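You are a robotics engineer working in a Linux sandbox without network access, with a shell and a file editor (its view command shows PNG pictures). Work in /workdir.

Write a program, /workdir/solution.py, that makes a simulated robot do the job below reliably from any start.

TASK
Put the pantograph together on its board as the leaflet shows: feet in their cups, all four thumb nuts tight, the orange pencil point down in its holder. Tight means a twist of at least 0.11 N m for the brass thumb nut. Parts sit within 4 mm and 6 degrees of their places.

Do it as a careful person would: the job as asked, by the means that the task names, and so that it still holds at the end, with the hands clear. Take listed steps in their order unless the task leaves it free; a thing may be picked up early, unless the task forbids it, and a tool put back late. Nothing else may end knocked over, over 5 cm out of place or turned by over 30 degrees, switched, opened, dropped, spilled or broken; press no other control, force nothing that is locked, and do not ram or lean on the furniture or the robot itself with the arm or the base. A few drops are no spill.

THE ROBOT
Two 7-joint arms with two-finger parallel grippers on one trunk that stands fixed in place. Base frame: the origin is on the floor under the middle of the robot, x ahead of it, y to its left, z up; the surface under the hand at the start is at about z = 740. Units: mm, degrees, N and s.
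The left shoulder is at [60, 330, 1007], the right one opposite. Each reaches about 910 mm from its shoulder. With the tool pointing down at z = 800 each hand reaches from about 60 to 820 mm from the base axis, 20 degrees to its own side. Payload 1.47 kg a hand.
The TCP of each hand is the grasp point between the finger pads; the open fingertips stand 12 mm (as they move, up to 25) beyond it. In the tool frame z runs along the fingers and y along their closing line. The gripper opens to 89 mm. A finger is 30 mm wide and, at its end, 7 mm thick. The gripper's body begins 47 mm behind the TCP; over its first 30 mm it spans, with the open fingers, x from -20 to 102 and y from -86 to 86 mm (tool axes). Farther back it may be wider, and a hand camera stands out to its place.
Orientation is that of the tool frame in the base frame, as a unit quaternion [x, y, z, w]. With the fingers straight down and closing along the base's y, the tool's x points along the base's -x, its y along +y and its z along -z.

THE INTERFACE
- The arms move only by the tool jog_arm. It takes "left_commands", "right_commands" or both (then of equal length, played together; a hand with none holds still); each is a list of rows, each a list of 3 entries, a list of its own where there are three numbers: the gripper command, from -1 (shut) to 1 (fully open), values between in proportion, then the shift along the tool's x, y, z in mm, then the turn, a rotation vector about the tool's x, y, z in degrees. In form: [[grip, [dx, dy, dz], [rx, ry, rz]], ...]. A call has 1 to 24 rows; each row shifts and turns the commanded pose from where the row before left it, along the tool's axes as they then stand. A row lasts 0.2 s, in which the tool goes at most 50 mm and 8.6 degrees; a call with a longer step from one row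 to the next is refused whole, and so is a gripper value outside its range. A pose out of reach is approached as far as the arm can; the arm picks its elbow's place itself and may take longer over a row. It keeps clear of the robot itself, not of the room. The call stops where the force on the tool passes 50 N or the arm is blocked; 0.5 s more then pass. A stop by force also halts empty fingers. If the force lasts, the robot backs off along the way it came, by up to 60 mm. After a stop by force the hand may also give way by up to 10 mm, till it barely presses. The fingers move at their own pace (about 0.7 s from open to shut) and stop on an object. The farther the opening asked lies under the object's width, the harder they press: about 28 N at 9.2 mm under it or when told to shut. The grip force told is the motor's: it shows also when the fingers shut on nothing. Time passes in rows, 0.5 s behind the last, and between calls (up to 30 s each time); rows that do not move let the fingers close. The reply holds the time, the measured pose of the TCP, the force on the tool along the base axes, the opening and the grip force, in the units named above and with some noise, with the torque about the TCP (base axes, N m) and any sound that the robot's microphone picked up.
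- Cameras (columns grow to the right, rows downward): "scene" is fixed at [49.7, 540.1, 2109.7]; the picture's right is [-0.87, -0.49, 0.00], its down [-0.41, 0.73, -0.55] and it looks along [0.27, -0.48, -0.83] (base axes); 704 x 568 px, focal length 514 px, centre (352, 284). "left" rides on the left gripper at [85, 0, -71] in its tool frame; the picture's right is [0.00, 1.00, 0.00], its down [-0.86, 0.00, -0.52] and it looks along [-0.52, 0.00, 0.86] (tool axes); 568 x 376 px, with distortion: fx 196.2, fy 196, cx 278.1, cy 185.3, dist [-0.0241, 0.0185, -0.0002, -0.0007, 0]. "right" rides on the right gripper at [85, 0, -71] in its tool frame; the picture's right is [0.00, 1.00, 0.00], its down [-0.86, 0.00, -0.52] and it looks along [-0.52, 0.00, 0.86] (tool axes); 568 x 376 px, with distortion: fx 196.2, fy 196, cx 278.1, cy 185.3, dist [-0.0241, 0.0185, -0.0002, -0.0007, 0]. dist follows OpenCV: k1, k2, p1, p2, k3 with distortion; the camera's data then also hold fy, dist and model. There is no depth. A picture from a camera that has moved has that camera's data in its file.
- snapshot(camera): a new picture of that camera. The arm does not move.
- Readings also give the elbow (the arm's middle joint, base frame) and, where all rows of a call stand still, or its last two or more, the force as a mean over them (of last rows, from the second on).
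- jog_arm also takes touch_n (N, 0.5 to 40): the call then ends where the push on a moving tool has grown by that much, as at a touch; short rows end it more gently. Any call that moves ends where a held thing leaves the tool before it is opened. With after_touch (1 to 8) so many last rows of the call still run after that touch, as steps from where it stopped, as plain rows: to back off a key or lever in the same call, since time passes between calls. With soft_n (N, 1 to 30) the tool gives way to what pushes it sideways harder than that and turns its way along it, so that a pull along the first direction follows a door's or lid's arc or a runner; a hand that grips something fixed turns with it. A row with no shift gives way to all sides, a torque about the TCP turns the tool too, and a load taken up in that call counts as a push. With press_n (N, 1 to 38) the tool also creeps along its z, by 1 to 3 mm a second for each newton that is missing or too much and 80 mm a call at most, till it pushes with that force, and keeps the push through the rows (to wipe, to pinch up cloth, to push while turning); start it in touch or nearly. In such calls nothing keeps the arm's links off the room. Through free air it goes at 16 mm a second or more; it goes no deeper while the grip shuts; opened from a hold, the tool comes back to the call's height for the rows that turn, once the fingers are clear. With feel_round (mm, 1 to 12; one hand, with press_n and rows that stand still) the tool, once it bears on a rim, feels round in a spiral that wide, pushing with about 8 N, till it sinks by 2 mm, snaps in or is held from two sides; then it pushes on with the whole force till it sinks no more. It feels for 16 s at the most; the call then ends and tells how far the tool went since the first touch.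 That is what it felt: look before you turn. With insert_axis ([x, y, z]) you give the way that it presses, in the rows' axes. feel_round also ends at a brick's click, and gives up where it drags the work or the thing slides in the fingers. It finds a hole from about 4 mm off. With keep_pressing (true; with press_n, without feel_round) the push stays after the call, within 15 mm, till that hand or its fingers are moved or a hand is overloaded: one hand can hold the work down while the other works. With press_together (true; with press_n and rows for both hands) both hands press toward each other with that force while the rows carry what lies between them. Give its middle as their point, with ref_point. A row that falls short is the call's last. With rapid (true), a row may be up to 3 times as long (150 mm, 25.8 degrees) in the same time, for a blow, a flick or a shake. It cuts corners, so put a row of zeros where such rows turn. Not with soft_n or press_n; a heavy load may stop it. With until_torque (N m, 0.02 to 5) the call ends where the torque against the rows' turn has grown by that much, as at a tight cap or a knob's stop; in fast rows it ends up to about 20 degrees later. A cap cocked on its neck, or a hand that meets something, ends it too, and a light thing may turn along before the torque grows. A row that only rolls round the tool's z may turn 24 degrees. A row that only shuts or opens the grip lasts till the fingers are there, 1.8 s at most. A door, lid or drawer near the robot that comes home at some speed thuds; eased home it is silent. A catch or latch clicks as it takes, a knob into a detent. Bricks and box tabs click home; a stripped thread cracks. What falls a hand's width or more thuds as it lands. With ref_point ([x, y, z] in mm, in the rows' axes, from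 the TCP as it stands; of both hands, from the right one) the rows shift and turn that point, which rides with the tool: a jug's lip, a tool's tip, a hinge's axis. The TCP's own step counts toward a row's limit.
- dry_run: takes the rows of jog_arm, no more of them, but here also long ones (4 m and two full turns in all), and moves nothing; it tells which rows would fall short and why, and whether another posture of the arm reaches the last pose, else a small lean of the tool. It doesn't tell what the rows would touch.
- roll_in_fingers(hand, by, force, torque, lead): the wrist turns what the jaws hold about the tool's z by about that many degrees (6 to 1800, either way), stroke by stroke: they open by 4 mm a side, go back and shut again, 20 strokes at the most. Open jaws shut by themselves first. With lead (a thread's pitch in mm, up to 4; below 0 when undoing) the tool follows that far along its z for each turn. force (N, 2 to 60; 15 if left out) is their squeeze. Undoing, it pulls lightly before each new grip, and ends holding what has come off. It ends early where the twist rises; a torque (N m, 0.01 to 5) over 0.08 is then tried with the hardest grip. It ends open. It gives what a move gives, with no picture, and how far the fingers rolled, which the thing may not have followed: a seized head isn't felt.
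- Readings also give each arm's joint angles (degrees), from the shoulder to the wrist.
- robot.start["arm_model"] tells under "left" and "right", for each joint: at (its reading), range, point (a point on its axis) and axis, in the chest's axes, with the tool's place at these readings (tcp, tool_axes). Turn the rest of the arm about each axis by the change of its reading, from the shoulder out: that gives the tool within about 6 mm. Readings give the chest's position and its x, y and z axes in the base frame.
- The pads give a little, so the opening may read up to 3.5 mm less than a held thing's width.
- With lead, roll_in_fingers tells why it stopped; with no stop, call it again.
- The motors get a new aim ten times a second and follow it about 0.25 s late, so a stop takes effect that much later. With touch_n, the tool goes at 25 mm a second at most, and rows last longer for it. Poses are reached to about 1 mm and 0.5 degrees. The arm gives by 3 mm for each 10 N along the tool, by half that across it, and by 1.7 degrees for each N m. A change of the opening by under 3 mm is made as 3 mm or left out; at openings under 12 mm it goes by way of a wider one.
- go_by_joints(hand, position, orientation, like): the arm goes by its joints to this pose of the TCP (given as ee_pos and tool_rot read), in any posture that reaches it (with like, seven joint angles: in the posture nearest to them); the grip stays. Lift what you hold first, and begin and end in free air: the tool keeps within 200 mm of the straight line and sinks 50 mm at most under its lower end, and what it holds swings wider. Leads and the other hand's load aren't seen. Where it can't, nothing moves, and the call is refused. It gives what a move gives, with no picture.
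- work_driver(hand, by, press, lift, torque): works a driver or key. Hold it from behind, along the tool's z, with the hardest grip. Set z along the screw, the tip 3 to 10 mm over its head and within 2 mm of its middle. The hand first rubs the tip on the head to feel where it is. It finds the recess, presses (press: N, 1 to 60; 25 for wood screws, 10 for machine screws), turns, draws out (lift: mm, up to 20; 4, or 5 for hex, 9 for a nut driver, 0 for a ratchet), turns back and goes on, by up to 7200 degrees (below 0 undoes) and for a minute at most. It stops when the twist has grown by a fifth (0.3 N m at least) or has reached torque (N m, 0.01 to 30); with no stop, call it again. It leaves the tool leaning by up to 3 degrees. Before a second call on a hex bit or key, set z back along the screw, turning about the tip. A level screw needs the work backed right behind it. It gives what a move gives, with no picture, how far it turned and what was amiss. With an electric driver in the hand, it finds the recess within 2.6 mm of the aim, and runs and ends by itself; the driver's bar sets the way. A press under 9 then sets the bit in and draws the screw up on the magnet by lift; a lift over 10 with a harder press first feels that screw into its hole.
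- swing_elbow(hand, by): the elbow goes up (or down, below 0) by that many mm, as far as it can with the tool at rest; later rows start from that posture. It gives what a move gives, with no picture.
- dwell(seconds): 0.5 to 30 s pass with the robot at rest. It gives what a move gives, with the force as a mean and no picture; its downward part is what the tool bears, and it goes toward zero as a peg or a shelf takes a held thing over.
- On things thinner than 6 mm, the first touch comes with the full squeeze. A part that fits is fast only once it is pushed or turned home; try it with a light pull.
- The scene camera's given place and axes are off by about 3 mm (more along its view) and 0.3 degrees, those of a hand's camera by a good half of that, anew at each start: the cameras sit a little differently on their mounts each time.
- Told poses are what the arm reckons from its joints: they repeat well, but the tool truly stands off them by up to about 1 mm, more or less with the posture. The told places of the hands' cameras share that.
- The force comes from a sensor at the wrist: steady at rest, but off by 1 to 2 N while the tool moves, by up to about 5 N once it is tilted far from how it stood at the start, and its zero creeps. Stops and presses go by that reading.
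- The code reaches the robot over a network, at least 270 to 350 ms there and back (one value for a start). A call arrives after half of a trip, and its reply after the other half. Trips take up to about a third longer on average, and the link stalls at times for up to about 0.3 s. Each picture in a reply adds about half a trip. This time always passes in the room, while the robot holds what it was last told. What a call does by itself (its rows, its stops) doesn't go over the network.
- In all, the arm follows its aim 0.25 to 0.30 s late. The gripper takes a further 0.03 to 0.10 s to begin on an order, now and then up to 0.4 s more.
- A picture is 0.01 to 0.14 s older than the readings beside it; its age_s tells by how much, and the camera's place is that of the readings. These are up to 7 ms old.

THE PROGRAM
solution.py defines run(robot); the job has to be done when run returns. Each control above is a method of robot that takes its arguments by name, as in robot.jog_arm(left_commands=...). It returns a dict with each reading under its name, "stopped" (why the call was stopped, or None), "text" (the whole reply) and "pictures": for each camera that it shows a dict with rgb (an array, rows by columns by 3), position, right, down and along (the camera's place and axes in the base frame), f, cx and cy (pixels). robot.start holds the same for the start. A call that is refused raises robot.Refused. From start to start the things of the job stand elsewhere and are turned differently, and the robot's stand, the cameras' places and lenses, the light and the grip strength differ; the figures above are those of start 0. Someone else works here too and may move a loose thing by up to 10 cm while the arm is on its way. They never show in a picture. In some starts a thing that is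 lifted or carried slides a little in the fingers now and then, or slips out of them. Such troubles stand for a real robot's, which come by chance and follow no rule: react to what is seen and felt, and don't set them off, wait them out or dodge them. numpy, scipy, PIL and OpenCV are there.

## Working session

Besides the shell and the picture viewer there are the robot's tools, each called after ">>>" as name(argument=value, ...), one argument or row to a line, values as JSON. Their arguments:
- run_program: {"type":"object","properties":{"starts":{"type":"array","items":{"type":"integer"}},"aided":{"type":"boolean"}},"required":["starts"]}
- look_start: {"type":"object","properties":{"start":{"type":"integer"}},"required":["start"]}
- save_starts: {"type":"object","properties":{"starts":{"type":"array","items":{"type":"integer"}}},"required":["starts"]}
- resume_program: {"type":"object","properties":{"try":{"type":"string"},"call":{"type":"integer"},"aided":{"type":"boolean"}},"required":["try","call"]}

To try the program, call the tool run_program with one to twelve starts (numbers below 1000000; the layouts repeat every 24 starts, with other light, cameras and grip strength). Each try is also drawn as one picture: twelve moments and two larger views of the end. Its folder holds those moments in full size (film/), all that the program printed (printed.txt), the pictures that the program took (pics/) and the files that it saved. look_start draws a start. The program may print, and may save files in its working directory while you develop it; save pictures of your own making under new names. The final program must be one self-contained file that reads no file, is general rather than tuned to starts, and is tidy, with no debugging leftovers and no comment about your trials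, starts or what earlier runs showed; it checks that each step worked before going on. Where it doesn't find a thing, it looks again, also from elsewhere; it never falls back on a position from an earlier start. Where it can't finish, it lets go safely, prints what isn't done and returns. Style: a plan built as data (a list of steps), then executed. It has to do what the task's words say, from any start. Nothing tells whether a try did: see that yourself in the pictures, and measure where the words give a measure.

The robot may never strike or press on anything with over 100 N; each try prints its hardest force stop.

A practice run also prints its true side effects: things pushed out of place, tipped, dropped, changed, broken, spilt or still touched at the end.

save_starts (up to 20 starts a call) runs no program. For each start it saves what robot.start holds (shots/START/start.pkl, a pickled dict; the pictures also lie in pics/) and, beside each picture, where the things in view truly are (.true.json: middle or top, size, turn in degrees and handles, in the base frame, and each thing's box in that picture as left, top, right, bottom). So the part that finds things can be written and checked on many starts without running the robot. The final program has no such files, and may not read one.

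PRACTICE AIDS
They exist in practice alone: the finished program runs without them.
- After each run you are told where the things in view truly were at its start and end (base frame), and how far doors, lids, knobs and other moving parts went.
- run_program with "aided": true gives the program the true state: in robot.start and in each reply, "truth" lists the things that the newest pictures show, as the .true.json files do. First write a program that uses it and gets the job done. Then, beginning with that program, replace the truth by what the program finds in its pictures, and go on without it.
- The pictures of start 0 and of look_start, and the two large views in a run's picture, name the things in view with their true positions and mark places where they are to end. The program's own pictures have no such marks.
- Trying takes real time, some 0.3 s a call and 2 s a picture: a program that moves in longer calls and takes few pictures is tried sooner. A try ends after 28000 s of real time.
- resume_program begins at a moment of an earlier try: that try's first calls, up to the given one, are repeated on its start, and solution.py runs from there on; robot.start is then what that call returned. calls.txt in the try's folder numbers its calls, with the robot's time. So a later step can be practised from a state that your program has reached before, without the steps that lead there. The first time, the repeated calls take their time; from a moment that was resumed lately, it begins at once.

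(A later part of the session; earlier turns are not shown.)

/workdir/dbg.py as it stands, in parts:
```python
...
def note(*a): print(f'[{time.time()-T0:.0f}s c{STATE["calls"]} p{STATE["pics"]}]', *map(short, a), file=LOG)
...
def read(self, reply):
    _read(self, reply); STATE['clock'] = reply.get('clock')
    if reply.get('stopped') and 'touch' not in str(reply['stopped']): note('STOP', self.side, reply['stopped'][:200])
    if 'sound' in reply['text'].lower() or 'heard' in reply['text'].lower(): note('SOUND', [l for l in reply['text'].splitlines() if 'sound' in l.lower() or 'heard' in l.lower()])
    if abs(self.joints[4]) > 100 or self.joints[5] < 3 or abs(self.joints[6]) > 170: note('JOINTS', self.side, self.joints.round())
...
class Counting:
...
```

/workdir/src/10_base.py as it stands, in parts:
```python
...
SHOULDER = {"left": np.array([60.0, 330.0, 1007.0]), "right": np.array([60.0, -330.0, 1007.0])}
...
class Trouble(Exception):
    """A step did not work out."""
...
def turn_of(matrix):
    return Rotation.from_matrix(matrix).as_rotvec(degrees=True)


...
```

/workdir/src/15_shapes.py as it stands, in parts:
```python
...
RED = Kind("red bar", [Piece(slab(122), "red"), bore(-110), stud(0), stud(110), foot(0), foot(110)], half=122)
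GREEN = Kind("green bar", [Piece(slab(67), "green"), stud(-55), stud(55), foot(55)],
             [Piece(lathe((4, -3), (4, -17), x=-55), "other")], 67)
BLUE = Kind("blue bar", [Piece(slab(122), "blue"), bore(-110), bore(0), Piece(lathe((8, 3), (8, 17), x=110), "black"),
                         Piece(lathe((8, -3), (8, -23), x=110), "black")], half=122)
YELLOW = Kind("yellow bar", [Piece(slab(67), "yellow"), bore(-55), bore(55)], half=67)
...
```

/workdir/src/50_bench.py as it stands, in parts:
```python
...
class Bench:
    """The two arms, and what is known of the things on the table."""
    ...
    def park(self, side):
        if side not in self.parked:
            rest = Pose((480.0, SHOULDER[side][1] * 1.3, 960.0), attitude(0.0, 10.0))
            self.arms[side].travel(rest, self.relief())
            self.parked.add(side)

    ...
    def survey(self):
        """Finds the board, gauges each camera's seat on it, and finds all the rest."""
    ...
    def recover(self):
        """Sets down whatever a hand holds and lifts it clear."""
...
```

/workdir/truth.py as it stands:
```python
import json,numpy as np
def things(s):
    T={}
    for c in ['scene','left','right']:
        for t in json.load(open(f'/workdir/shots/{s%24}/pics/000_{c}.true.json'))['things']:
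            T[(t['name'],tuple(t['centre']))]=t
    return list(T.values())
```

```bash
cd /workdir && cat src/35_plan.py src/40_arm.py
```

```text
# ---------------------------------------------------------------- choosing grips

class Relief:
    """The heights of everything on the table: as they are, grown sideways by three margins, and shrunk."""

    ORIGIN, STEP = FIELD[0, 0], 1.5

    def __init__(self, things, backdrop):
        self.top = cv2.resize(backdrop, None, fx=CELL / self.STEP, fy=CELL / self.STEP)
        solids = [thing.pose(piece.points) for thing in things for piece in thing.kind.solids]
        for points in sorted(solids, key=lambda points: points[:, 2].max()):
            hull = cv2.convexHull(np.round((points[:, :2] - self.ORIGIN) / self.STEP * 8).astype(np.int32))
            cv2.fillConvexPoly(self.top, hull, float(points[:, 2].max()), shift=3)
        self.tight, self.easy, self.wide = (cv2.dilate(self.top, disc(size)) for size in (3, 9, 21))
        self.firm = cv2.erode(self.top, disc(13))

    def height(self, points, layer):
        cells = np.rint((points[..., :2] - self.ORIGIN) / self.STEP).astype(int)
        return layer[np.clip(cells[..., 1], 0, layer.shape[0] - 1), np.clip(cells[..., 0], 0, layer.shape[1] - 1)]

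    def gap(self, poses, points, layer):
        """For each pose, how far the lowest of the points it carries stands above that layer."""
        gaps = [np.zeros(0)]
        for first in range(0, len(poses.p), 200):
            placed = poses[first:first + 200](points)
            gaps.append(np.min(placed[..., 2] - self.height(placed, layer), -1))
        return np.concatenate(gaps)

    def crowding(self, tools, opening):
        """How tight it is for a hand to come down to each of these poses; infinite where it cannot."""
        cost = np.zeros(len(tools.p))
        fingers, rest = hand_points(round(opening))
        for points, layer, need, price in ((fingers, self.tight, 1.2, np.inf), (rest, self.easy, 4.0, np.inf),
                                           (fingers, self.easy, 1.2, 2.0), (rest, self.wide, 12.0, 1.5)):
            left = np.isfinite(cost)
            cost[left] += np.where(self.gap(tools[left], points, layer) < need, price, 0.0)
        return cost


def awkwardness(side, tools, openings, relief=None):
    """The cost of working at each of these tool poses; without a relief, that of the reach alone."""
    cost = np.where(tools.R[..., 2, 2] < -0.3, 1.5 * (1.0 + tools.R[..., 2, 2]), np.inf)
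    for lift, share in ((0.0, 1.0), (35.0, 0.3)):
        left = np.isfinite(cost)
        cost[left] += share * strain(side, tools[left].raised(lift))
    for opening in np.unique(openings) if relief else ():
        left = np.isfinite(cost) & (openings == opening)
        cost[left] += relief.crowding(tools[left], opening)
    return cost


class Grips:
    """The ways of holding a kind of thing, as tool poses in its frame, and of putting it down for a new grip.

    `twins` are the turns about its z that leave it looking the same. Each of `rests` holds the turn
    in which it is let go, the turn in which it then comes to lie, and a price.
    """

    def __init__(self, kind, ways, twins, play, rests):
        tools, widths, prices = zip(*ways)
        tools, widths = stack(tools), np.array(widths, float)
        fits = ~inside(tools.inverse()(kind.points), hand_boxes(widths.max() + play)[6:], 3.0)
        self.tools, self.widths, self.prices = tools[fits], widths[fits], np.array(prices)[fits]
        self.family = np.unique(np.round(self.tools.R.reshape(-1, 9), 2) + 0.0, axis=0, return_inverse=True)[1].ravel()
        self.kind, self.openings, self.rests = kind, self.widths + play, rests
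        self.twins = stack([spun(UP * angle) for angle in twins])

    def costs(self, side, pose, relief, among=slice(None)):
        """For each grip its least cost on the thing lying so, and the tool pose that gives it."""
        tools = (pose @ self.twins)[:, None] @ self.tools[among]
        cost = awkwardness(side, tools, self.openings[among], relief)
        best = cost.argmin(0), np.arange(cost.shape[1])
        return cost[best], tools[best]

    def shortlist(self, cost):
        """The cheapest possible grip of each slant."""
        order = np.argsort(cost)[:np.isfinite(cost).sum()]
        return order[np.unique(self.family[order], return_index=True)[1]]

    def lying(self, places, vector):
        """The thing turned so and resting on each of these places."""
        R = turn(vector)
        middle = R @ (self.kind.corners.max(0) + self.kind.corners.min(0)) / 2.0
        return places @ Pose((-middle[0], -middle[1], -(self.kind.corners @ R[2]).min()), R)

    def free_places(self, relief, vector):
        """Level places with room for the thing to lie in that turn, and a price for being near an edge."""
        spots = np.array(list(itertools.product(np.arange(530.0, 860.0, 12.0), np.arange(-420.0, 481.0, 20.0), [0.0])))
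        spots[:, 2] = relief.height(spots, relief.top)
        spots = spots[(spots[:, 2] > TABLE - 0.1) & (spots[:, 2] < BOARD_TOP + 0.1)]
        yaws = stack([spun(UP * yaw) for yaw in range(0, 360, 10)])
        places = Pose(np.repeat(spots, len(yaws.p), 0), np.tile(yaws.R, (len(spots), 1, 1)))
        body = self.lying(Pose(), vector)(self.kind.corners)
        footing = body[body[:, 2] < 1.5] * [1, 1, 0]
        footing = footing[np.unique(np.argmax(footing @ ring(1.0, 0.0, count=8).T, 0))]
        for layer in (relief.firm, relief.easy):
            places = places[np.all(abs(relief.height(places(footing), layer) - places.p[:, 2:]) < 0.5, 1)]
        places = places[relief.gap(places, self.lying(Pose(), vector)(self.kind.points), relief.easy) > -3.0]
        around = ring(26.0, 0.0, count=8)[:, None] + footing
        return places, 2.0 * np.mean(abs(relief.height(places(around.reshape(-1, 3)), relief.top) - places.p[:, 2:]) > 0.5, 1)

    def cheapest(self, costs, poses, relief):
        """For each pose of the thing: the least cost with one of the grips priced in `costs`, its hand and its number."""
        best = np.full(len(poses.p), np.inf), np.full(len(poses.p), "right"), np.zeros(len(poses.p), int)
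        for side, cost in costs.items():
            some = self.shortlist(cost)
            if len(some):
                total = cost[some] + awkwardness(side, poses[:, None] @ self.tools[some], self.openings[some], relief)
                better = total.min(1) < best[0]
                for old, new in zip(best, (total.min(1), np.full(len(better), side), some[total.argmin(1)])):
                    old[better] = new[better]
        return best

    def relay(self, relief, picks, wanted):
        """The best place to put the thing down on the way: cost, hand, grip and the pose to let go in."""
        best = (np.inf, None, None, None)
        for released, settled, price in self.rests:
            if price >= best[0]:
                continue
            tools = self.lying(Pose(), released) @ self.tools
            clear = tools(box((-15, 15), (0,), (finger_tip(22.0),)))[..., 2].min(1) > 1.3
            puts = {side: np.where(clear & (tools.R[:, 2, 2] < -0.3), cost + self.prices, np.inf) for side, cost in picks.items()}
            if not any(np.isfinite(cost).any() for cost in puts.values()):
                continue
            tools = self.lying(Pose(), settled) @ self.tools
            clear = tools(box((-15, 15), (0,), (finger_tip(22.0),)))[..., 2].min(1) > 1.3
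            takes = {side: np.where(clear, cost, np.inf) for side, cost in wanted.items()}
            places, total = self.free_places(relief, settled)
            edges = total + np.linalg.norm(places.p - [640.0, 0.0, TABLE], axis=1) / 300.0
            for keep, detail in ((1500, None), (60, relief)):
                chosen = np.argsort(total if detail else edges)[:keep]
                places, edges = places[chosen], edges[chosen]
                first, sides, grips = self.cheapest(puts, self.lying(places, released), detail)
                twins = self.twins[::max(1, len(self.twins.p) // 4)]
                second = np.min([self.cheapest(takes, self.lying(places, settled) @ twins[k], detail)[0] for k in range(len(twins.p))], 0)
                total = price + edges + first + np.minimum(second, 60.0)
            if len(total) and total.min() < best[0]:
                k = total.argmin()
                best = (total[k], str(sides[k]), grips[k], self.lying(places[k], released))
        return best


def pinch(point, R, across, deep):
    """The tool pose that has a point that far across its pads and that far behind the fingertips."""
    return Pose(point - R @ [across, 0.0, finger_tip(22.0) - deep], R)


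def bar_grips(kind, best_place, bulges, pitch=0.0):
    ways = []
    for place, way, lean in itertools.product(np.arange(24.0 - kind.half, kind.half - 23.0, 8.0), (0, 180), range(-20, 56, 5)):
        R, slant = attitude(way, lean), math.radians(abs(lean))
        for roll, width, depth in ((0, 20, 9), (0, 20, 5), (0, 20, 1.5), (180, 20, 9), (180, 20, 2), (90, 6, 6), (-90, 6, 6)):
            covered = min(30.0, (depth + 2.0) * 2.0 / max(math.sin(2.0 * slant), 0.01))
            if covered > (6.0 if kind is YELLOW else 12.0) and all(abs(place - x) > 30.0 for x in bulges) and (roll == 0 or lean % 10 == 0):
                tip = np.array([place, 0.0, 15.0 * math.sin(slant) - depth])
                price = ((place - best_place) / 55.0) ** 2 + (30.0 - covered) / 12.0 + 2.0 * (depth < 3) + ((lean - 15) / 35.0) ** 2
                ways.append((spun([roll, 0, 0]) @ pinch(tip, R, 0.0, 0.0), width, price))
    upright = (0.0, pitch, 0.0)
    rests = [(upright, upright, 0.0)] + [((roll, pitch, 0.0), upright, abs(roll) / 3.0) for roll in (18, -18, 24, -24)]
    rests += [((roll * 1.25, 0.0, 0.0), (roll, 0.0, 0.0), 10.0) for roll in (100, -100)]
    return Grips(kind, ways, (0, 180) if kind is YELLOW else (0,), 14.0, rests)


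def pencil_grips():
    ways = [(pinch(UP * height, attitude(0, lean), 0.0, deep), 10, (lean / 50.0) ** 2 + 1.0 + (92.0 - height) / 30.0 - deep / 12.0)
            for height, lean, deep in itertools.product((92, 75, 60), range(-110, 111, 10), (12, 7, 3))]
    ways += [(pinch(UP * height, attitude(0, lean), math.copysign(across, lean), 2.5), 10, 3.0 + (lean / 50.0) ** 2)
             for height, lean, across in itertools.product((88, 70), range(-70, 71, 10), (8.0, 12.0))]
    return Grips(PENCIL, ways, range(0, 360, 15), 14.0, [((0, way, 0), (0, way, 0), 0.0) for way in (90, -90)])


def nut_grips():
    ways = []
    for lean, across, deep in itertools.product(range(-180, 180, 5), (-11, -8, -4, 0, 4, 8, 11), (2, 4.5, 7, 10)):
        tool = pinch(np.zeros(3), attitude(0, lean), across, deep)
        line = tool.inverse()(np.linspace(-5.5, 5.5, 12)[:, None] * UP)
        covered = np.mean((abs(line[:, 0]) < 14.0) & (line[:, 2] < finger_tip(24.0) - 1.0))
        if covered > 0.55:
            ways.append((tool, 24, 5.0 * (1.0 - covered) + (across / 12.0) ** 2 + 2.0 / deep))
    rests = [((0, tilt, 0), (0, 0, 0), (tilt / 10.0) ** 2) for tilt in (0, 10, -10, 20, -20)]
    rests += [((0, tilt * 1.1, 0), (0, tilt, 0), 10.0) for tilt in (90, -90)]
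    return Grips(NUT, ways, range(0, 360, 15), 10.0, rests)


GRIPS = {RED: bar_grips(RED, 0.0, (0, 110)), GREEN: bar_grips(GREEN, 0.0, (55,)), BLUE: bar_grips(BLUE, -45.0, (110,), -4.9),
         YELLOW: bar_grips(YELLOW, 0.0, ()), PENCIL: pencil_grips(), NUT: nut_grips()}


# ---------------------------------------------------------------- moving

class Arm:
    """One arm: turns wanted poses into rows and keeps its newest readings."""

    def __init__(self, robot, side):
        self.robot, self.side = robot, side
        self.asked, self.mount = 89.0, Pose()
        self.read(robot.start)
        self.aim = self.tool

    def read(self, reply):
        side = self.side
        self.reply = reply
        self.tool = Pose(reply[side + "_ee_pos"], Rotation.from_quat(reply[side + "_tool_rot"]).as_matrix())
        self.force = np.array(reply[side + "_force"], float)
        self.torque = np.array(reply[side + "_ft_torque"], float)
        self.opening = float(reply[side + "_grip_width"])
        self.joints = np.array(reply[side + "_joint angles"], float)

    def row(self, start, end):
        step = start.inverse() @ end
        return [float(np.clip(self.asked / 44.5 - 1.0, -1.0, 1.0)), step.p.tolist(), turn_of(step.R).tolist()]

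    def send(self, rows, end, **options):
        """Plays rows that lead to `end`; tells whether they all ran."""
        self.read(self.robot.jog_arm(**{self.side + "_commands": rows}, **options))
        stopped = self.reply["stopped"]
        astray = np.linalg.norm(self.tool.p - end.p) > 6.0
        self.aim = self.tool if stopped or astray else end
        return not stopped

    def follow(self, poses, **options):
        for first in range(0, len(poses), 24):
            batch = [self.aim] + poses[first:first + 24]
            if not self.send([self.row(a, b) for a, b in zip(batch, batch[1:])], batch[-1], **options):
                return False
        return True

    def line(self, start, goal, step=40.0):
        """Poses on the straight way, turning the way round that the wrist allows."""
        first = angles_of(start.R)
        change = wrap(angles_of(goal.R) - first)
        if abs(change[0]) > 40.0:
            outward = [bearing(pose.p - SHOULDER[self.side]) for pose in (start, goal)]
            spins = [wrap(angles_of(pose.R)[0] - way) for pose, way in zip((start, goal), outward)]
            if abs(spins[0]) > 160.0 and spins[0] * self.joints[6] * (1 if self.side == "left" else -1) < 0:
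                spins[0] -= math.copysign(360.0, spins[0])
            change[0] = spins[1] - spins[0] + outward[1] - outward[0]
        count = max(1, math.ceil(np.linalg.norm(goal.p - start.p) / step), math.ceil(np.abs(change).sum() / 8.4))
        return [Pose(start.p + (goal.p - start.p) * i / count, attitude(*(first + change * i / count)))
                for i in range(1, count + 1)]

    def move(self, goal, step=40.0, **options):
        return self.follow(self.line(self.aim, goal, step), **options)

    def travel(self, goal, relief, load=()):
        """Goes up, across and down to a pose, as low as the hand and the points it carries allow."""
        points = np.vstack([*hand_points(round(self.opening)), *load])
        height = min(self.aim.p[2], goal.p[2])
        for _ in range(8):
            up, over = (pose.raised(max(0.0, height - pose.p[2])) for pose in (self.aim, goal))
            across = [eased(self.side, pose, FULL_REACH) for pose in [up] + self.line(up, over, 30.0)]
            lack = 12.0 - relief.gap(stack(across), points, relief.wide).min()
            if lack < 0.0 or height > 1000.0:
                break
            height += lack + 3.0
        poses = [self.aim]
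        for pose in self.line(self.aim, across[0], 20.0) + across + self.line(across[-1], goal, 20.0):
            if np.linalg.norm(pose.p - poses[-1].p) > 0.01 or np.abs(pose.R - poses[-1].R).max() > 1e-4:
                poses += self.line(poses[-1], pose, 48.0)
        if not self.follow(poses[1:]) or np.linalg.norm(self.tool.p - goal.p) > 6.0:
            raise Trouble(f"the {self.side} hand did not get to {np.round(goal.p)}: {self.reply['stopped']}")

    def settle(self, goal, within=0.2, tries=5):
        """Corrects the aim until the measured pose is the wanted one."""
        for _ in range(tries):
            shift, twist = goal.p - self.tool.p, turn_of(goal.R @ self.tool.R.T)
            if np.linalg.norm(shift) < within and np.linalg.norm(twist) < within * 0.7:
                return
            self.move(Pose(self.aim.p + shift, turn(twist) @ self.aim.R))

    def grip(self, opening):
        self.asked = opening
        self.send([self.row(self.aim, self.aim)], self.aim)
        return self.opening

    def look(self):
        picture = self.robot.snapshot(camera=self.side)["pictures"][self.side]
        return View(picture, self.tool, self.opening, self.mount)

    def facing(self, point, distance, azimuth=None, lean=CAMERA_TILT):
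        """A tool pose that has the point in the middle of the picture, from about that far."""
        point = np.asarray(point, float)
        R = attitude(bearing(point - SHOULDER[self.side]) if azimuth is None else azimuth, lean)
        sight = R @ turn([0.0, -CAMERA_TILT, 0.0]) @ UP
        return eased(self.side, Pose(point - sight * distance - R @ CAMERA_IN_TOOL, R))
```

```bash
cd /workdir && cat src/50_bench.py src/60_bars.py dbg.py x2.py; cat runs/011_start13/log.txt
```

```text
# ---------------------------------------------------------------- looking and handling

SURVEY = {"left": ((580, 420), (720, 400), (720, 130), (580, 110)),
          "right": ((570, -120), (720, -100), (730, -340), (570, -360))}


def pad_way(tool):
    """The way out of a grip: as near to straight up as the plane of the pads allows."""
    return unit(UP - tool.R[:, 1] * tool.R[2, 1])


def levelled(pose, pitch_limit, roll_limit):
    """The pose without such small tilts as a resting thing does not have."""
    yaw, pitch, roll = Rotation.from_matrix(pose.R).as_euler("ZYX", degrees=True)
    angles = [yaw, pitch * (abs(pitch) > pitch_limit), roll * (abs(roll) > roll_limit)]
    return Pose(pose.p, Rotation.from_euler("ZYX", angles, degrees=True).as_matrix())


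class Bench:
    """The two arms, and what is known of the things on the table."""

    def __init__(self, robot):
        self.arms = {side: Arm(robot, side) for side in SHOULDER}
        self.parked = set()
        self.backdrop = np.full(FIELD.shape[:2], TABLE + 140.0, np.float32)
        self.board, self.trays, self.nuts = Thing(BOARD), [], []
        self.parts = {kind: Thing(kind) for kind in (RED, GREEN, BLUE, YELLOW, PENCIL)}
        self.chance = np.random.default_rng(0)

    def movables(self, *but):
        return [thing for thing in [*self.parts.values(), *self.nuts] if thing.pose and thing not in but]

    def relief(self, *but):
        return Relief([self.board] * bool(self.board.pose) + self.trays + self.movables(*but), self.backdrop)

    def park(self, side):
        if side not in self.parked:
            rest = Pose((480.0, SHOULDER[side][1] * 1.3, 960.0), attitude(0.0, 10.0))
            self.arms[side].travel(rest, self.relief())
            self.parked.add(side)

    def arm(self, side):
        """That arm, with the other one out of its way."""
        self.park("left" if side == "right" else "right")
        self.parked.discard(side)
        return self.arms[side]

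    def nearer(self, point):
        """The hand to look at a point with: the one at work, unless the other is much nearer."""
        return min(SHOULDER, key=lambda side: np.linalg.norm(point - SHOULDER[side]) + 60.0 * (side in self.parked))

    def look_from(self, side, point, stands):
        """Pictures of a point, each from a distance, a turn off the arm's own direction and a lean."""
        arm, relief, views = self.arm(side), self.relief(), []
        if arm.asked < 89.0:
            arm.grip(89.0)
        for distance, swing, lean in stands:
            tool = arm.facing(point, distance, bearing(point - SHOULDER[side]) + swing, lean)
            lack = 15.0 - relief.gap(stack([tool]), np.vstack(hand_points(89)), relief.wide)[0]
            arm.travel(eased(side, tool.raised(max(0.0, lack))), relief)
            views.append(arm.look())
        return views

    def sweep(self):
        """Pictures of the whole table, by hand."""
        return {side: [self.look_from(side, np.array([x, y, TABLE]), [(310.0, -bearing([x, y] - SHOULDER[side][:2]), CAMERA_TILT)])[0]
                       for x, y in stops] for side, stops in SURVEY.items()}

    def survey(self):
        """Finds the board, gauges each camera's seat on it, and finds all the rest."""
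        for side in SHOULDER:
            self.park(side)
        pictures = self.sweep()
        views = pictures["left"] + pictures["right"]
        board = find_board(views)
        if board is None:
            raise Trouble("the board is not to be seen")
        for side in ("right", "left"):
            own = pictures[side] + self.look_from(side, board([-30, 0, 0]), [(230, 70, 20), (230, 0, 25), (230, -70, 20)])
            board, _, seat = fit(BOARD, board, own, (3, 3, 0.3, 0, 0, 1), (6, 4, 3, 2, 1.5), (2, 2, 3, 0.25, 0.25, 0.25))
            self.arms[side].mount = self.arms[side].mount @ seat
        self.board.pose = board
        self.trays = find_trays(views, board)
        for kind, thing in self.parts.items():
            thing.pose = find_pencil(views) if kind is PENCIL else find_bar(kind, views)
        self.backdrop = find_backdrop(views, board)
        self.nuts = [Thing(NUT, Pose(spot)) for spot in self.loose_nut_spots(views)]

    def loose_nut_spots(self, views):
        others = [thing for thing in self.movables() if thing.kind is not NUT]
        stand = self.trays[0].pose([0.0, 60.0, 0.0])
        return [spot for spot in nut_spots([view.without(others) for view in views]) if np.linalg.norm(spot - stand) > 30.0]

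    def locate(self, thing):
        """Finds a bar or the pencil anew: where it was last seen, else anywhere on the table."""
        def find(views):
            return find_pencil(views) if thing.kind is PENCIL else find_bar(thing.kind, views)

        for _ in range(3):
            if thing.pose:
                middle = thing.pose(thing.kind.corners).mean(0)
                views = self.look_from(self.nearer(middle), middle, [(210, 50, 15), (210, -50, 15)])
                found = find(views)
                if found and np.linalg.norm(found.p - thing.pose.p) < 40.0:
                    thing.pose = found if thing.kind is PENCIL else levelled(found, 2.0, 10.0)
                    return views
                thing.pose = found
            if not thing.pose:
                thing.pose = find(sum(self.sweep().values(), []))
        raise Trouble(f"the {thing.kind.name} is not to be found")

    def pick(self, thing, side, number, tool, views):
        """Takes a thing with that grip; gives its pose in the tool's frame."""
        arm, grips, kind = self.arm(side), GRIPS[thing.kind], thing.kind
        arm.grip(grips.openings[number])
        arm.travel(tool.shifted(40.0 * pad_way(tool)), self.relief())
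        others = self.movables(thing)
        close = arm.look().without(others)
        if fit(kind, thing.pose, [close], (2, 2, 1, 1, 1, 1))[1] < 0.4:
            raise Trouble(f"the {kind.name} is no longer where it was")
        pose, _ = fit(kind, thing.pose, [close] * 2 + [view.without(others) for view in views], (2, 2, 1, 0, 0.3, 1 * (kind.half > 0)))
        tool = pose @ thing.pose.inverse() @ tool
        thing.pose = pose
        above = tool.shifted(28.0 * pad_way(tool))
        arm.move(above)
        arm.settle(above, 0.5)
        if not arm.move(arm.aim.shifted(tool.p - above.p), 5.0, touch_n=4.0) and np.linalg.norm(arm.tool.p - tool.p) > 1.5:
            raise Trouble(f"something is in the way of the fingers at the {kind.name}")
        arm.settle(tool, 0.5, 2)
        held = arm.tool.inverse() @ pose
        if abs(arm.grip(0.0) - grips.widths[number]) > 2.0:
            raise Trouble(f"the fingers did not close on the {kind.name} as they should")
        if not arm.move(arm.aim.raised(24.0), 6.0):
            raise Trouble(f"the {kind.name} did not come up: {arm.reply['stopped']}")
        return self.in_hand(arm, thing, squared(kind, held), [arm.look()])

    def in_hand(self, arm, thing, held, views):
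        """The pose of the held thing in the tool's frame, as pictures show it."""
        views = [view.from_tool() for view in views]
        free = np.array([1, 0.2, 1, 0.2, 1, 0.1]) if abs(held.R[1, 1]) > 0.7 else np.array([1, 1, 0.2, 0.2, 0.1, 1])
        pose, support = fit(thing.kind, held, views, free * [3, 1, 0.7, 1, 1, 1], (4, 3, 2, 1.5, 1.5))
        if support < 0.7:
            guesses = [held @ Pose([shift, 0, 0]) for shift in (0, -8, 8)] + [held.turned([0, angle, 0], np.array([0, 0, 18.0])) for angle in (-8, 8)]
            other, better = best_fit(thing.kind, guesses, views, free * [8, 3, 5, 3, 8, 5])
            if better > support + 0.05:
                pose, support = other, better
        thing.pose = arm.tool @ pose
        if support < 0.35 or arm.opening < 3.0:
            raise Trouble(f"the {thing.kind.name} is not in the fingers")
        return pose

    def carry(self, arm, thing, held, pose):
        try:
            arm.travel(pose @ held.inverse(), self.relief(thing), [held(thing.kind.points)])
        finally:
            thing.pose = arm.tool @ held

    def let_go(self, arm, opening):
        arm.grip(opening)
        arm.move(arm.aim.shifted(30.0 * pad_way(arm.tool)), 10.0, touch_n=8.0)

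    def put_down(self, arm, thing, held, pose, opening):
        self.carry(arm, thing, held, pose.raised(14.0))
        held = self.in_hand(arm, thing, held, [arm.look()])
        tool = pose @ held.inverse()
        arm.move(tool.raised(8.0))
        arm.move(tool.raised(-1.0), 1.5, touch_n=2.5)
        thing.pose = arm.tool @ held
        self.let_go(arm, opening)

    def fetch(self, thing, wanted, doubt):
        """Gets a thing into a hand with one of the wanted grips, putting it down for a new grip if need be.

        Gives the arm, the grip's number and the thing's pose in the tool's frame. The more `doubt`,
        the more the choice strays from the grip that looks best.
        """
        grips = GRIPS[thing.kind]
        for _ in range(5):
            views = self.locate(thing)
            relief = self.relief(thing)
            costs, tools = {}, {}
            for side in SHOULDER:
                costs[side], tools[side] = grips.costs(side, thing.pose, relief)
                costs[side] += doubt * self.chance.random(len(grips.prices))
            cost, side = min(((costs[side] + wanted[side]).min(), side) for side in SHOULDER)
            number, place = (costs[side] + wanted[side]).argmin(), None
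            if cost > RELAY_PRICE:
                relay = grips.relay(relief, costs, wanted)
                if relay[0] + RELAY_PRICE < cost:
                    cost, side, number, place = relay
            if not np.isfinite(cost):
                raise Trouble(f"no hand can get a useful grip on the {thing.kind.name}")
            held = self.pick(thing, side, number, tools[side][number], views)
            if place is None:
                return self.arms[side], number, held
            twin = grips.twins[np.argmax(np.einsum("nij,ij->n", (held @ grips.twins).R, grips.tools[number].R.T))]
            self.put_down(self.arms[side], thing, held @ twin, place, grips.openings[number])
        raise Trouble(f"the {thing.kind.name} does not come to lie as it should")

    def recover(self):
        """Sets down whatever a hand holds and lifts it clear."""
        for side, arm in self.arms.items():
            if side not in self.parked:
                if arm.asked < 1.0 and arm.opening > 3.0:
                    arm.move(arm.aim.raised(TABLE + 20.0 - arm.aim.p[2]), 4.0, touch_n=3.0)
                self.let_go(arm, max(arm.asked, arm.opening + 14.0))


RELAY_PRICE = 5.0


def squared(kind, held):
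    """A thing's pose in the tool's frame once the pads have centred it and turned it parallel to them."""
    if kind.half:
        axis = held.R[:, 1 + np.argmax(abs(held.R[1, 1:]))]
        goal = np.array([0.0, np.sign(axis[1]), 0.0])
    else:
        axis = held.R[:, 2]
        goal = unit(axis * [1.0, 0.0, 1.0])
    return Pose(held.p * [1.0, 0.0, 1.0], turn(np.degrees(np.cross(axis, goal))) @ held.R)


# ---------------------------------------------------------------- the bars

def spanning(first, second, offset=0.0):
    """The pose of a level bar with two of its points over these; `offset` is their middle along it."""
    return Pose((first + second) / 2.0, turn(UP * bearing(second - first))) @ Pose([-offset, 0.0, 0.0])


def bar_place(bench, kind):
    """Where a bar belongs, going by what it is to rest on."""
    board, red, green = bench.board.pose, bench.parts[RED].pose, bench.parts[GREEN].pose
    if kind is RED:
        place = spanning(board(PIVOT), board(APEX))
    elif kind is GREEN:
        place = spanning(board(TRACER), board(BLUE_JOINT))
    elif kind is BLUE:
        place = spanning(red([110, 0, 0]), green([55, 0, 0]), -55.0)
    else:
        place = spanning(green([-55, 0, 0]), red([0, 0, 0]))
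    return place.raised(board.p[2] + (17.0 if kind in (RED, GREEN) else 23.0) - place.p[2])


def misfit(kind, pose, place):
    """How far the worse end of a bar is from its place: sideways, and in height."""
    ends = box((12.0 - kind.half, kind.half - 12.0), (0,), (0,))
    way = -1 if kind is YELLOW and pose.R[:, 0] @ place.R[:, 0] < 0 else 1
    miss = pose(ends)[::way] - place(ends)
    return np.linalg.norm(miss[:, :2], axis=1).max(), abs(miss[:, 2]).max()


def refresh(bench, views, hiding):
    """Fits the board, and the lower bars if they are on it, to new pictures."""
    lower = [bench.parts[kind] for kind in (RED, GREEN) if bench.parts[kind] in bench.fitted]
    for thing in [bench.board] + lower:
        shown = [view.without(hiding(view) + bench.movables(thing, *hiding.but)) for view in views]


def seat_bar(bench, kind, doubt):
    thing, grips = bench.parts[kind], GRIPS[kind]
    relief = bench.relief(thing)
    place = bar_place(bench, kind)
    options = {side: grips.costs(side, place, relief) for side in SHOULDER}
    arm, number, held = bench.fetch(thing, {side: cost + grips.prices for side, (cost, _) in options.items()}, doubt)
    if (options[arm.side][1][number] @ held).R[:, 0] @ place.R[:, 0] < 0:
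        held = held @ spun(UP * 180.0)
    supports = [bench.board] if kind in (RED, GREEN) else [bench.parts[RED], bench.parts[GREEN]]
    travel = 15.0 if kind is RED else 3.0 if kind is GREEN else 18.0
    views = []
    for aside in (-30.0, 30.0):
        bench.carry(arm, thing, held, (place @ Pose([0.0, aside, 0.0])).raised(travel + 25.0))
        views.append(arm.look())
    held = bench.in_hand(arm, thing, held, views)
    for support in supports:
        hiding = [other for other in bench.movables(thing) if other not in supports]
        shown = [view.without(hiding + [Thing(kind, view.tool @ held)]) for view in views]
        support.pose, _ = fit(support.kind, support.pose, shown, (1, 1, 0, 0, 0, 0.3), (3, 2, 1.5, 1.5))
    place = bar_place(bench, kind)
    tool = place @ held.inverse()
    arm.move(tool.raised(travel + 25.0))
    arm.move(tool.raised(travel + 3.0), 6.0)
    arm.settle(tool.raised(travel + 3.0))
    arm.look()
    arm.move(arm.aim.raised(-travel - 4.0), 1.5, touch_n=3.0)
    note("seat", kind.name, arm.reply["stopped"], arm.tool.p - tool.p, arm.force, arm.torque)
    arm.look()
    thing.pose = arm.tool @ held
    bench.let_go(arm, grips.openings[number])
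    views = bench.look_from(arm.side, place.p, [(190, 50, 15), (190, -50, 15)])
    thing.pose, support = fit(kind, thing.pose, views, (3, 3, 3, 3, 3, 2))
    note("after", kind.name, support, misfit(kind, thing.pose, place), place.inverse()(thing.pose(box((12.0 - kind.half, kind.half - 12.0), (0,), (0,)))).ravel(), thing.pose.tilt)


import time, pickle, traceback
np.set_printoptions(precision=2, suppress=True, linewidth=250)
LOG = open('log.txt', 'a', buffering=1); T0 = time.time(); STATE = dict(calls=0, clock=0, pics=2)
def short(x):
    if isinstance(x, Pose): return f'<{x.p.round(1)} y{x.yaw:.1f} t{x.tilt:.1f}>' if x.p.ndim == 1 else '<poses>'
    if isinstance(x, (float, np.floating)): return f'{x:.2f}'
    if isinstance(x, (tuple, list)): return '(' + ' '.join(map(short, x)) + ')' if len(x) < 7 else '[..]'
    if isinstance(x, Thing): return x.kind.name
    if isinstance(x, Kind): return x.name
    if isinstance(x, Arm): return x.side
    if isinstance(x, np.ndarray): return str(x) if x.size < 13 else '[.]'
    return str(x) if isinstance(x, (str, int, bool, type(None), np.integer, np.bool_, np.str_)) else '.'
def note(*a): print(f'[{time.time()-T0:.0f}s c{STATE["calls"]} p{STATE["pics"]}]', *map(short, a), file=LOG)
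def traced(owner, name, args=True):
    f = getattr(owner, name) if owner else globals()[name]
    def g(*a, **k):
        try: r = f(*a, **k)
        except Trouble as e: note(name, 'TROUBLE', str(e)); raise
        note(name, *(a[1 if owner else 0:] if args else ()), '->', r); return r
    setattr(owner, name, g) if owner else globals().__setitem__(name, g)
_read = Arm.read
def read(self, reply):
    _read(self, reply); STATE['clock'] = reply.get('clock')
    if reply.get('stopped') and 'touch' not in str(reply['stopped']): note('STOP', self.side, reply['stopped'][:200])
    if 'sound' in reply['text'].lower() or 'heard' in reply['text'].lower(): note('SOUND', [l for l in reply['text'].splitlines() if 'sound' in l.lower() or 'heard' in l.lower()])
    if abs(self.joints[4]) > 100 or self.joints[5] < 3 or abs(self.joints[6]) > 170: note('JOINTS', self.side, self.joints.round())
Arm.read = read
VIEWS = []
_look = Arm.look
def look(self):
    v = _look(self); STATE['pics'] += 1; v.n = STATE['pics']
    VIEWS.append(dict(n=v.n, side=self.side, tool=(self.tool.p, self.tool.R), opening=self.opening, mount=(self.mount.p, self.mount.R))); pickle.dump(VIEWS, open('views.pkl', 'wb')); return v
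Arm.look = look
FITS = []
_fit = fit
def fit(kind, pose, views, slack, *a, **k):
    r = _fit(kind, pose, views, slack, *a, **k)
    import sys
    who = sys._getframe(1).f_code.co_name
    if who not in ('best_fit', '<listcomp>', 'find_board', 'find_trays'):
        note('  fit', who, kind, [v.n for v in views][:6], 's', r[1], r[0], 'd', (pose.inverse() @ r[0]).p, turn_of(pose.R.T @ r[0].R))
    return r
class Counting:
    def __init__(self, robot): self._r = robot
    def __getattr__(self, n):
        f = getattr(self._r, n)
        if n in ('start', 'Refused'): return f
        def g(*a, **k):
            STATE['calls'] += 1; return f(*a, **k)
        return g
for n in ('pick', 'in_hand', 'put_down', 'locate'): traced(Bench, n)
traced(Grips, 'relay', False)
for n in ('find_bar', 'find_pencil', 'find_nut', 'nut_spots'): traced(None, n)

def run(robot):
    bench=Bench(Counting(robot)); bench.survey(); note('mounts',*[(a.mount.p,turn_of(a.mount.R)) for a in bench.arms.values()],bench.board.pose)
    try:
        for kind in (RED,GREEN,BLUE,YELLOW): seat_bar(bench,kind,0.0)
    except Trouble as e: print(e)
    pickle.dump(({k.name:(t.pose.p,t.pose.R) for k,t in bench.parts.items()}),open('state.pkl','wb'))
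[68s c25 p13]   fit survey board (7 8 9 10 11 12) s 0.89 <[695.  -43.6 752. ] y-94.4 t0.0> d [ 1.12  0.08 -0.05] [0.   0.   0.04]
[88s c32 p16]   fit survey board (3 4 5 6 14 15) s 0.92 <[695.  -44.6 752. ] y-94.5 t0.0> d [1.04 0.09 0.01] [ 0.   0.  -0.1]
[93s c32 p16] find_bar red bar [..] -> <[711.3 319.5 767. ] y13.8 t0.2>
[94s c32 p16] find_bar green bar [..] -> <[725.6 261.2 767. ] y13.8 t3.0>
[97s c32 p16] find_bar blue bar [..] -> <[ 682.3 -296.4  773.4] y0.7 t0.1>
[98s c32 p16] find_bar yellow bar [..] -> <[ 683.  -356.5  773.5] y0.6 t2.2>
[98s c32 p16] find_pencil [..] -> <[706.3 379.2 748.7] y0.0 t1.2>
[98s c32 p16] nut_spots [..] -> ([ 781. -394.  755.] [ 601. -394.  755.] [ 607. -445.  755.] [ 835. -412.  755.] [973.  62. 755.])
[98s c32 p16] mounts ([ 0.97 -0.   -2.12] [-0.08 -0.02  0.12]) ([ 0.11 -0.68 -4.39] [-0.05 -0.19  0.21]) <[695.  -44.6 752. ] y-94.5 t0.0>
[121s c36 p18] find_bar red bar (. .) -> <[711.5 319.2 767.1] y13.8 t0.5>
[121s c36 p18] locate red bar -> (. .)
[129s c39 p19]   fit pick red bar (19) s 0.03 <[710.9 321.2 767.1] y13.9 t0.1> d [-0.06  2.07  0.  ] [-0.09 -0.01  0.06]
[129s c39 p19] pick TROUBLE the red bar is no longer where it was
```

```bash
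cd /workdir && cat > x2.py <<'EOF'

def attempt(bench, f, *a):
    for k in range(4):
        try:
            return f(bench, *a, 1.5 * k)
        except Trouble as e:
            note('RETRY', str(e)); bench.recover()
    raise Trouble('gave up')
def save(bench):
    P = lambda p: None if p is None else (p.p, p.R)
    pickle.dump(dict(parts={k.name: P(t.pose) for k, t in bench.parts.items()}, board=P(bench.board.pose), trays=[P(t.pose) for t in bench.trays],
        nuts=[P(t.pose) for t in bench.nuts], backdrop=bench.backdrop, mounts={s: P(a.mount) for s, a in bench.arms.items()}, calls=STATE['calls']), open('state.pkl', 'wb'))
def run(robot):
    bench=Bench(Counting(robot)); bench.survey(); note('mounts',*[(a.mount.p,turn_of(a.mount.R)) for a in bench.arms.values()],bench.board.pose)
    try:
        for kind in (RED,GREEN,BLUE,YELLOW): attempt(bench, seat_bar, kind)
    except Trouble as e: print(e)
    for s in SHOULDER: bench.park(s)
    save(bench)
EOF
python - <<'EOF'
import re
s=open('/workdir/src/60_bars.py').read()
i=s.index('def refresh'); j=s.index('def seat_bar')
open('/workdir/src/60_bars.py','w').write(s[:i]+s[j:])
EOF
./build.sh dbg.py x2.py; cat build.sh; cat dev.py
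```

```text
1351 solution.py
#!/bin/bash
# build.sh [experiment.py]  -> solution.py
cd /workdir
if [ -n "$1" ]; then cat src/[0-8]*.py "$@" > solution.py; else cat src/*.py > solution.py; fi
python3 -m py_compile solution.py && wc -l solution.py
import glob,json,os,sys,time
exec(''.join(open(f).read() for f in sorted(glob.glob('/workdir/src/[0-4]*.py'))))
import geo
from truth import things
from mont import mont
NOM=Pose(CAMERA_IN_TOOL,np.array([[0,1,0],[-.8558,0,-.5173],[-.5173,0,.8558]]).T)
def loadview(p,opening=89):
    c=geo.loadcam(p); cam=Pose(c['position'],Rotation.from_matrix(np.array([c['right'],c['down'],c['along']]).T).as_matrix())
    v=View(c,cam@NOM.inverse(),opening); v.name=p; v.side='left' if 'left' in p else 'right'; return v
def dataset(run):
    f=sorted(glob.glob(f'{run}/pics/*.png'))[3:]; p=f'{run}/shots.json'
    if os.path.exists(p): tags=[t[0] for t in json.load(open(p))]
    else: tags=['survey' if geo.loadcam(q)['position'][2]>1030 else '?' for q in f]
    out=[]
    for t,q in zip(tags,f): v=loadview(q); v.tag=t; out.append(v)
    return out
def draw(v,items,s=3,crop=None,edges=True):
    im=cv2.resize(np.clip(v.rgb*(0.6+0.4*v.free[...,None]),0,255).astype(np.uint8)[:,:,::-1],None,fx=s,fy=s,interpolation=cv2.INTER_CUBIC)
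    for kind,pose in items:
        for pc,P,px,N in v.outlines(kind,pose):
            for q in px: cv2.circle(im,tuple(np.round((q+.5)*s-.5).astype(int).tolist()),1 if s>3 else 0,(255,0,255),-1)
            if edges:
                for q,w in zip(*v.edges(pc,kind.tone,px,N,2)):
                    if w>.25: cv2.circle(im,tuple(np.round((q+.5)*s-.5).astype(int).tolist()),1 if s>3 else 0,(255,255,0),-1)
    if crop is not None:
        c=v.project(crop[0]); r=crop[1]; im=cv2.getRectSubPix(im,(2*r*s,2*r*s),tuple(map(float,c*s)))
    return im
np.set_printoptions(precision=2,suppress=True,linewidth=200)
RUNS=sorted(glob.glob('/workdir/runs/00[78]_start*'))
def calibrated(run):
    s=int(run.split('start')[1]); V=dataset(run); t=[t for t in things(s) if t['name']=='pantograph board'][0]; B=flat(*t['centre'][:2],752,t['yaw'])
    for side in('left','right'): B,_,_=fit(BOARD,B,[v for v in V if v.side==side],(2,2,0,0,0,.5),(5,3,2,1.5),mount=(1.5,1.5,2,.2,.2,.2))
    return s,V,B
def truepose(s,k):
    t=[t for t in things(s) if t['name'].split()[0]==k.name.split()[0]][0]
    return flat(*t['centre'],t['yaw'])@Pose([0,0,-{RED:2,GREEN:2,BLUE:-3,YELLOW:0}[k]])
def truescene(s):
    T=things(s); D={}
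    for t in T: D.setdefault(t['name'].split()[0],[]).append(t)
    b=D['pantograph'][0] if D['pantograph'][0]['name'].endswith('board') else D['pantograph'][1]
    S=dict(board=Thing(BOARD,flat(*b['centre'][:2],752,b['yaw'])))
    for k in (RED,GREEN,BLUE,YELLOW):
        p=truepose(s,k); t=D[k.name.split()[0]][0]
        if t['tilt']>60: p=Pose(np.array(t['centre'])+[0,3,0],p.R)@spun([-t['tilt'],0,0])
        elif t['tilt']>2: p=p@spun([0,(1 if k is GREEN else -1)*t['tilt'],0])
        S[k.name.split()[0]]=Thing(k,p)
    j=D.get('jumbo',[dict(centre=[704,325,801],yaw=-101)])[0]; S['pencil']=Thing(PENCIL,Pose([*j['centre'][:2],749]))
    S['lt']=Thing(STAND_TRAY,flat(*j['centre'][:2],749,j['yaw']+90)@Pose([0,-60,0]))
    u=D.get('upper',[None])[0]; S['rt']=Thing(RACK_TRAY,flat(*u['centre'][:2],749,u['yaw']+90) if u else Pose([*S['yellow'].pose.p[:2],749],S['yellow'].pose.R))
    for i,t in enumerate(D['brass']):
        loc=S['rt'].pose.inverse()(t['centre']); out=S['rt'].pose.R@([np.sign(loc[0]),0,0] if abs(loc[0])-140>abs(loc[1])-90 else [0,np.sign(loc[1]),0])
        S[f'n{i}']=Thing(NUT,Pose(t['centre'],turn(np.cross(UP,out)*t['tilt']))@Pose([0,0,2]))
    return S
def between(a,b,z): return flat(*((a+b)/2)[:2],z,bearing(b-a))
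```

>>> run_program(
  starts=[13],
)

```text
start 13: the program ran to its end; ended at 256 s after 136 calls; force stops 0; side effects: none; picture: runs/012_start13/film.png
truly, at the start (base frame, mm): pantograph board middle [695.0, -43.0, 760.0], turned -94.0 degrees; red pantograph bar middle [711.0, 321.0, 768.0], turned 14.0 degrees; green pantograph bar middle [725.0, 263.0, 768.0], turned 14.0 degrees; blue pantograph bar middle [682.0, -296.0, 770.0], turned 1.0 degrees; yellow pantograph bar middle [683.0, -356.0, 773.0], turned 1.0 degrees; jumbo pencil middle [706.0, 382.0, 801.0], turned -76.0 degrees; brass thumb nut middle [607.0, -445.0, 757.0], turned -25.0 degrees; brass thumb nut middle [778.0, -393.0, 757.0], turned -157.0 degrees; brass thumb nut middle [600.0, -394.0, 757.0], turned -54.0 degrees; brass thumb nut middle [834.0, -413.0, 752.0], turned -92.0 degrees; upper bar board middle [683.0, -356.0, 755.0], turned -89.0 degrees
truly, at the end (base frame, mm): pantograph board middle [695.0, -43.0, 760.0], turned -94.0 degrees; red pantograph bar middle [722.0, 46.0, 771.0], turned -46.0 degrees; green pantograph bar middle [673.0, -61.0, 771.0], turned -47.0 degrees; blue pantograph bar middle [682.0, -296.0, 770.0], turned 1.0 degrees; yellow pantograph bar middle [683.0, -356.0, 773.0], turned 1.0 degrees; jumbo pencil middle [706.0, 382.0, 801.0], turned -76.0 degrees; brass thumb nut middle [607.0, -445.0, 757.0], turned -25.0 degrees; brass thumb nut middle [778.0, -393.0, 757.0], turned -157.0 degrees; brass thumb nut middle [600.0, -394.0, 757.0], turned -54.0 degrees; upper bar board middle [683.0, -356.0, 755.0], turned -89.0 degrees; lower bar board middle [711.0, 321.0, 765.0], turned -76.0 degrees
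gave up
```

```bash
cd /workdir && cat runs/012_start13/log.txt | cut -c1-230 | tail -n +9
```

```text
[89s c32 p16] mounts ([ 1.11 -0.04 -2.19] [-0.11 -0.05  0.12]) ([-0.21 -0.62 -4.53] [-0.05 -0.13  0.22]) <[694.9 -44.5 752. ] y-94.5 t0.0>
[112s c36 p18] find_bar red bar (. .) -> <[711.1 319.3 767.8] y13.8 t0.6>
[112s c36 p18] locate red bar -> (. .)
[119s c39 p19]   fit pick red bar (19) s 0.80 <[711.4 319.2 767.7] y13.7 t0.3> d [ 0.33 -0.2  -0.09] [ 0.02 -0.29 -0.05]
[119s c39 p19]   fit pick red bar (19 19 17 18) s 0.78 <[711.3 319.2 767.8] y13.8 t0.2> d [ 0.24 -0.15 -0.02] [-0.   -0.2  -0.01]
[133s c47 p20]   fit in_hand red bar (20) s 0.87 <[35.   1.4 24.6] y0.1 t170.3> d [ 0.23 -1.44 -0.19] [ 0.04 -0.34 -0.06]
[133s c47 p20] in_hand left red bar <[34.9  0.  24.4] y0.0 t169.9> (.) -> <[35.   1.4 24.6] y0.1 t170.3>
[133s c47 p20] pick red bar left 1116 <[673.8 310.1 786.1] y13.8 t170.0> (. .) -> <[35.   1.4 24.6] y0.1 t170.3>
[145s c51 p22]   fit in_hand red bar (21 22) s 0.85 <[35.7  1.3 25. ] y0.0 t170.1> d [ 0.67  0.19 -0.29] [-0.    0.15  0.02]
[145s c51 p22] in_hand left red bar <[35.   1.4 24.6] y0.1 t170.3> (. .) -> <[35.7  1.3 25. ] y0.0 t170.1>
[145s c51 p22]   fit seat_bar board (21 22) s 0.83 <[694.  -44.7 752. ] y-94.5 t0.0> d [ 0.28 -0.9   0.  ] [ 0.    0.   -0.03]
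[171s c60 p23] STOP left stopped in row 13 (left hand): the force on the tool changed by as much as was asked; the commanded pose now lies on the row's line, as far along as the tool got
[171s c60 p23] seat red bar stopped in row 13 (left hand): the force on the tool changed by as much as was asked; the commanded pose now lies on the row's line, as far along as the tool got [0.04 0.07 0.7 ] [-1.   0.   0.7] [ 0.04
[188s c68 p26]   fit seat_bar red bar (25 26) s 0.86 <[721.7  44.7 769.9] y-46.5 t0.2> d [ 0.65  0.34 -0.01] [ 0.04  0.39 -0.03]
[188s c68 p26] after red bar 0.86 (0.87 1.07) [-109.28    0.5     1.07  110.72    0.49    0.71] 0.23
[199s c72 p28] find_bar green bar (. .) -> <[725.6 261.1 767.4] y13.8 t0.2>
[199s c72 p28] locate green bar -> (. .)
[206s c75 p29]   fit pick green bar (29) s 0.71 <[725.4 260.8 767.4] y13.8 t0.1> d [-0.32 -0.2   0.04] [-0.09 -0.06  0.02]
[206s c75 p29]   fit pick green bar (29 29 27 28) s 0.75 <[725.5 260.9 767.5] y13.8 t0.0> d [-0.14 -0.12  0.17] [ 0.    0.04 -0.03]
[222s c85 p30]   fit in_hand green bar (30) s 0.63 <[ 3.9  1.3 21.3] y0.2 t165.2> d [-0.05 -1.34 -0.65] [ 0.06 -0.34 -0.16]
[222s c85 p30] in_hand left green bar <[ 4.1 -0.  20.6] y-0.0 t164.9> (.) -> <[ 3.7  1.7 22.2] y0.1 t164.4>
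[222s c85 p30] pick green bar left 715 <[716.4 258.8 786.5] y13.8 t165.0> (. .) -> <[ 3.7  1.7 22.2] y0.1 t164.4>
[235s c89 p32]   fit in_hand green bar (31 32) s 0.83 <[ 4.2  1.3 22.3] y0.1 t164.8> d [0.43 0.45 0.07] [-0.01 -0.35 -0.01]
[235s c89 p32] in_hand left green bar <[ 3.7  1.7 22.2] y0.1 t164.4> (. .) -> <[ 4.2  1.3 22.3] y0.1 t164.8>
[235s c89 p32]   fit seat_bar board (31 32) s 0.85 <[694.2 -44.6 752. ] y-94.4 t0.0> d [-0.14  0.18  0.  ] [0.   0.   0.16]
[257s c98 p33] STOP left stopped in row 5 (left hand): the force on the tool changed by as much as was asked; the commanded pose now lies on the row's line, as far along as the tool got
[257s c98 p33] seat green bar stopped in row 5 (left hand): the force on the tool changed by as much as was asked; the commanded pose now lies on the row's line, as far along as the tool got [0.05 0.25 0.15] [-0.6  0.4  0.3] [-0.0
[275s c106 p36]   fit seat_bar green bar (35 36) s 0.82 <[672.3 -62.  770.3] y-46.7 t1.1> d [0.61 0.26 1.11] [ 1.1   0.39 -0.1 ]
[275s c106 p36] after green bar 0.82 (0.88 1.46) [-54.47   0.71   1.46  55.52   0.14   1.13] 1.09
[293s c111 p38] find_bar blue bar (. .) -> <[ 699.  -296.1  773.8] y0.6 t176.7>
[293s c111 p38] locate blue bar -> (. .)
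[293s c111 p38] relay -> (inf None None None)
[293s c111 p38] RETRY no hand can get a useful grip on the blue bar
[308s c117 p40] find_bar blue bar (. .) -> <[ 702.9 -295.9  774.1] y0.6 t178.5>
[308s c117 p40] locate blue bar -> (. .)
[308s c117 p40] relay -> (inf None None None)
[308s c117 p40] RETRY no hand can get a useful grip on the blue bar
[326s c123 p42] find_bar blue bar (. .) -> <[ 726.2 -295.8  773.5] y-179.4 t179.8>
[326s c123 p42] locate blue bar -> (. .)
[326s c123 p42] relay -> (inf None None None)
[326s c123 p42] RETRY no hand can get a useful grip on the blue bar
[342s c129 p44] find_bar blue bar (. .) -> <[ 682.5 -296.4  773.9] y0.6 t0.1>
[355s c133 p46] find_bar blue bar (. .) -> <[ 697.9 -296.1  774. ] y-179.4 t179.7>
[355s c133 p46] locate blue bar -> (. .)
[355s c133 p46] relay -> (inf None None None)
[355s c133 p46] RETRY no hand can get a useful grip on the blue bar
```

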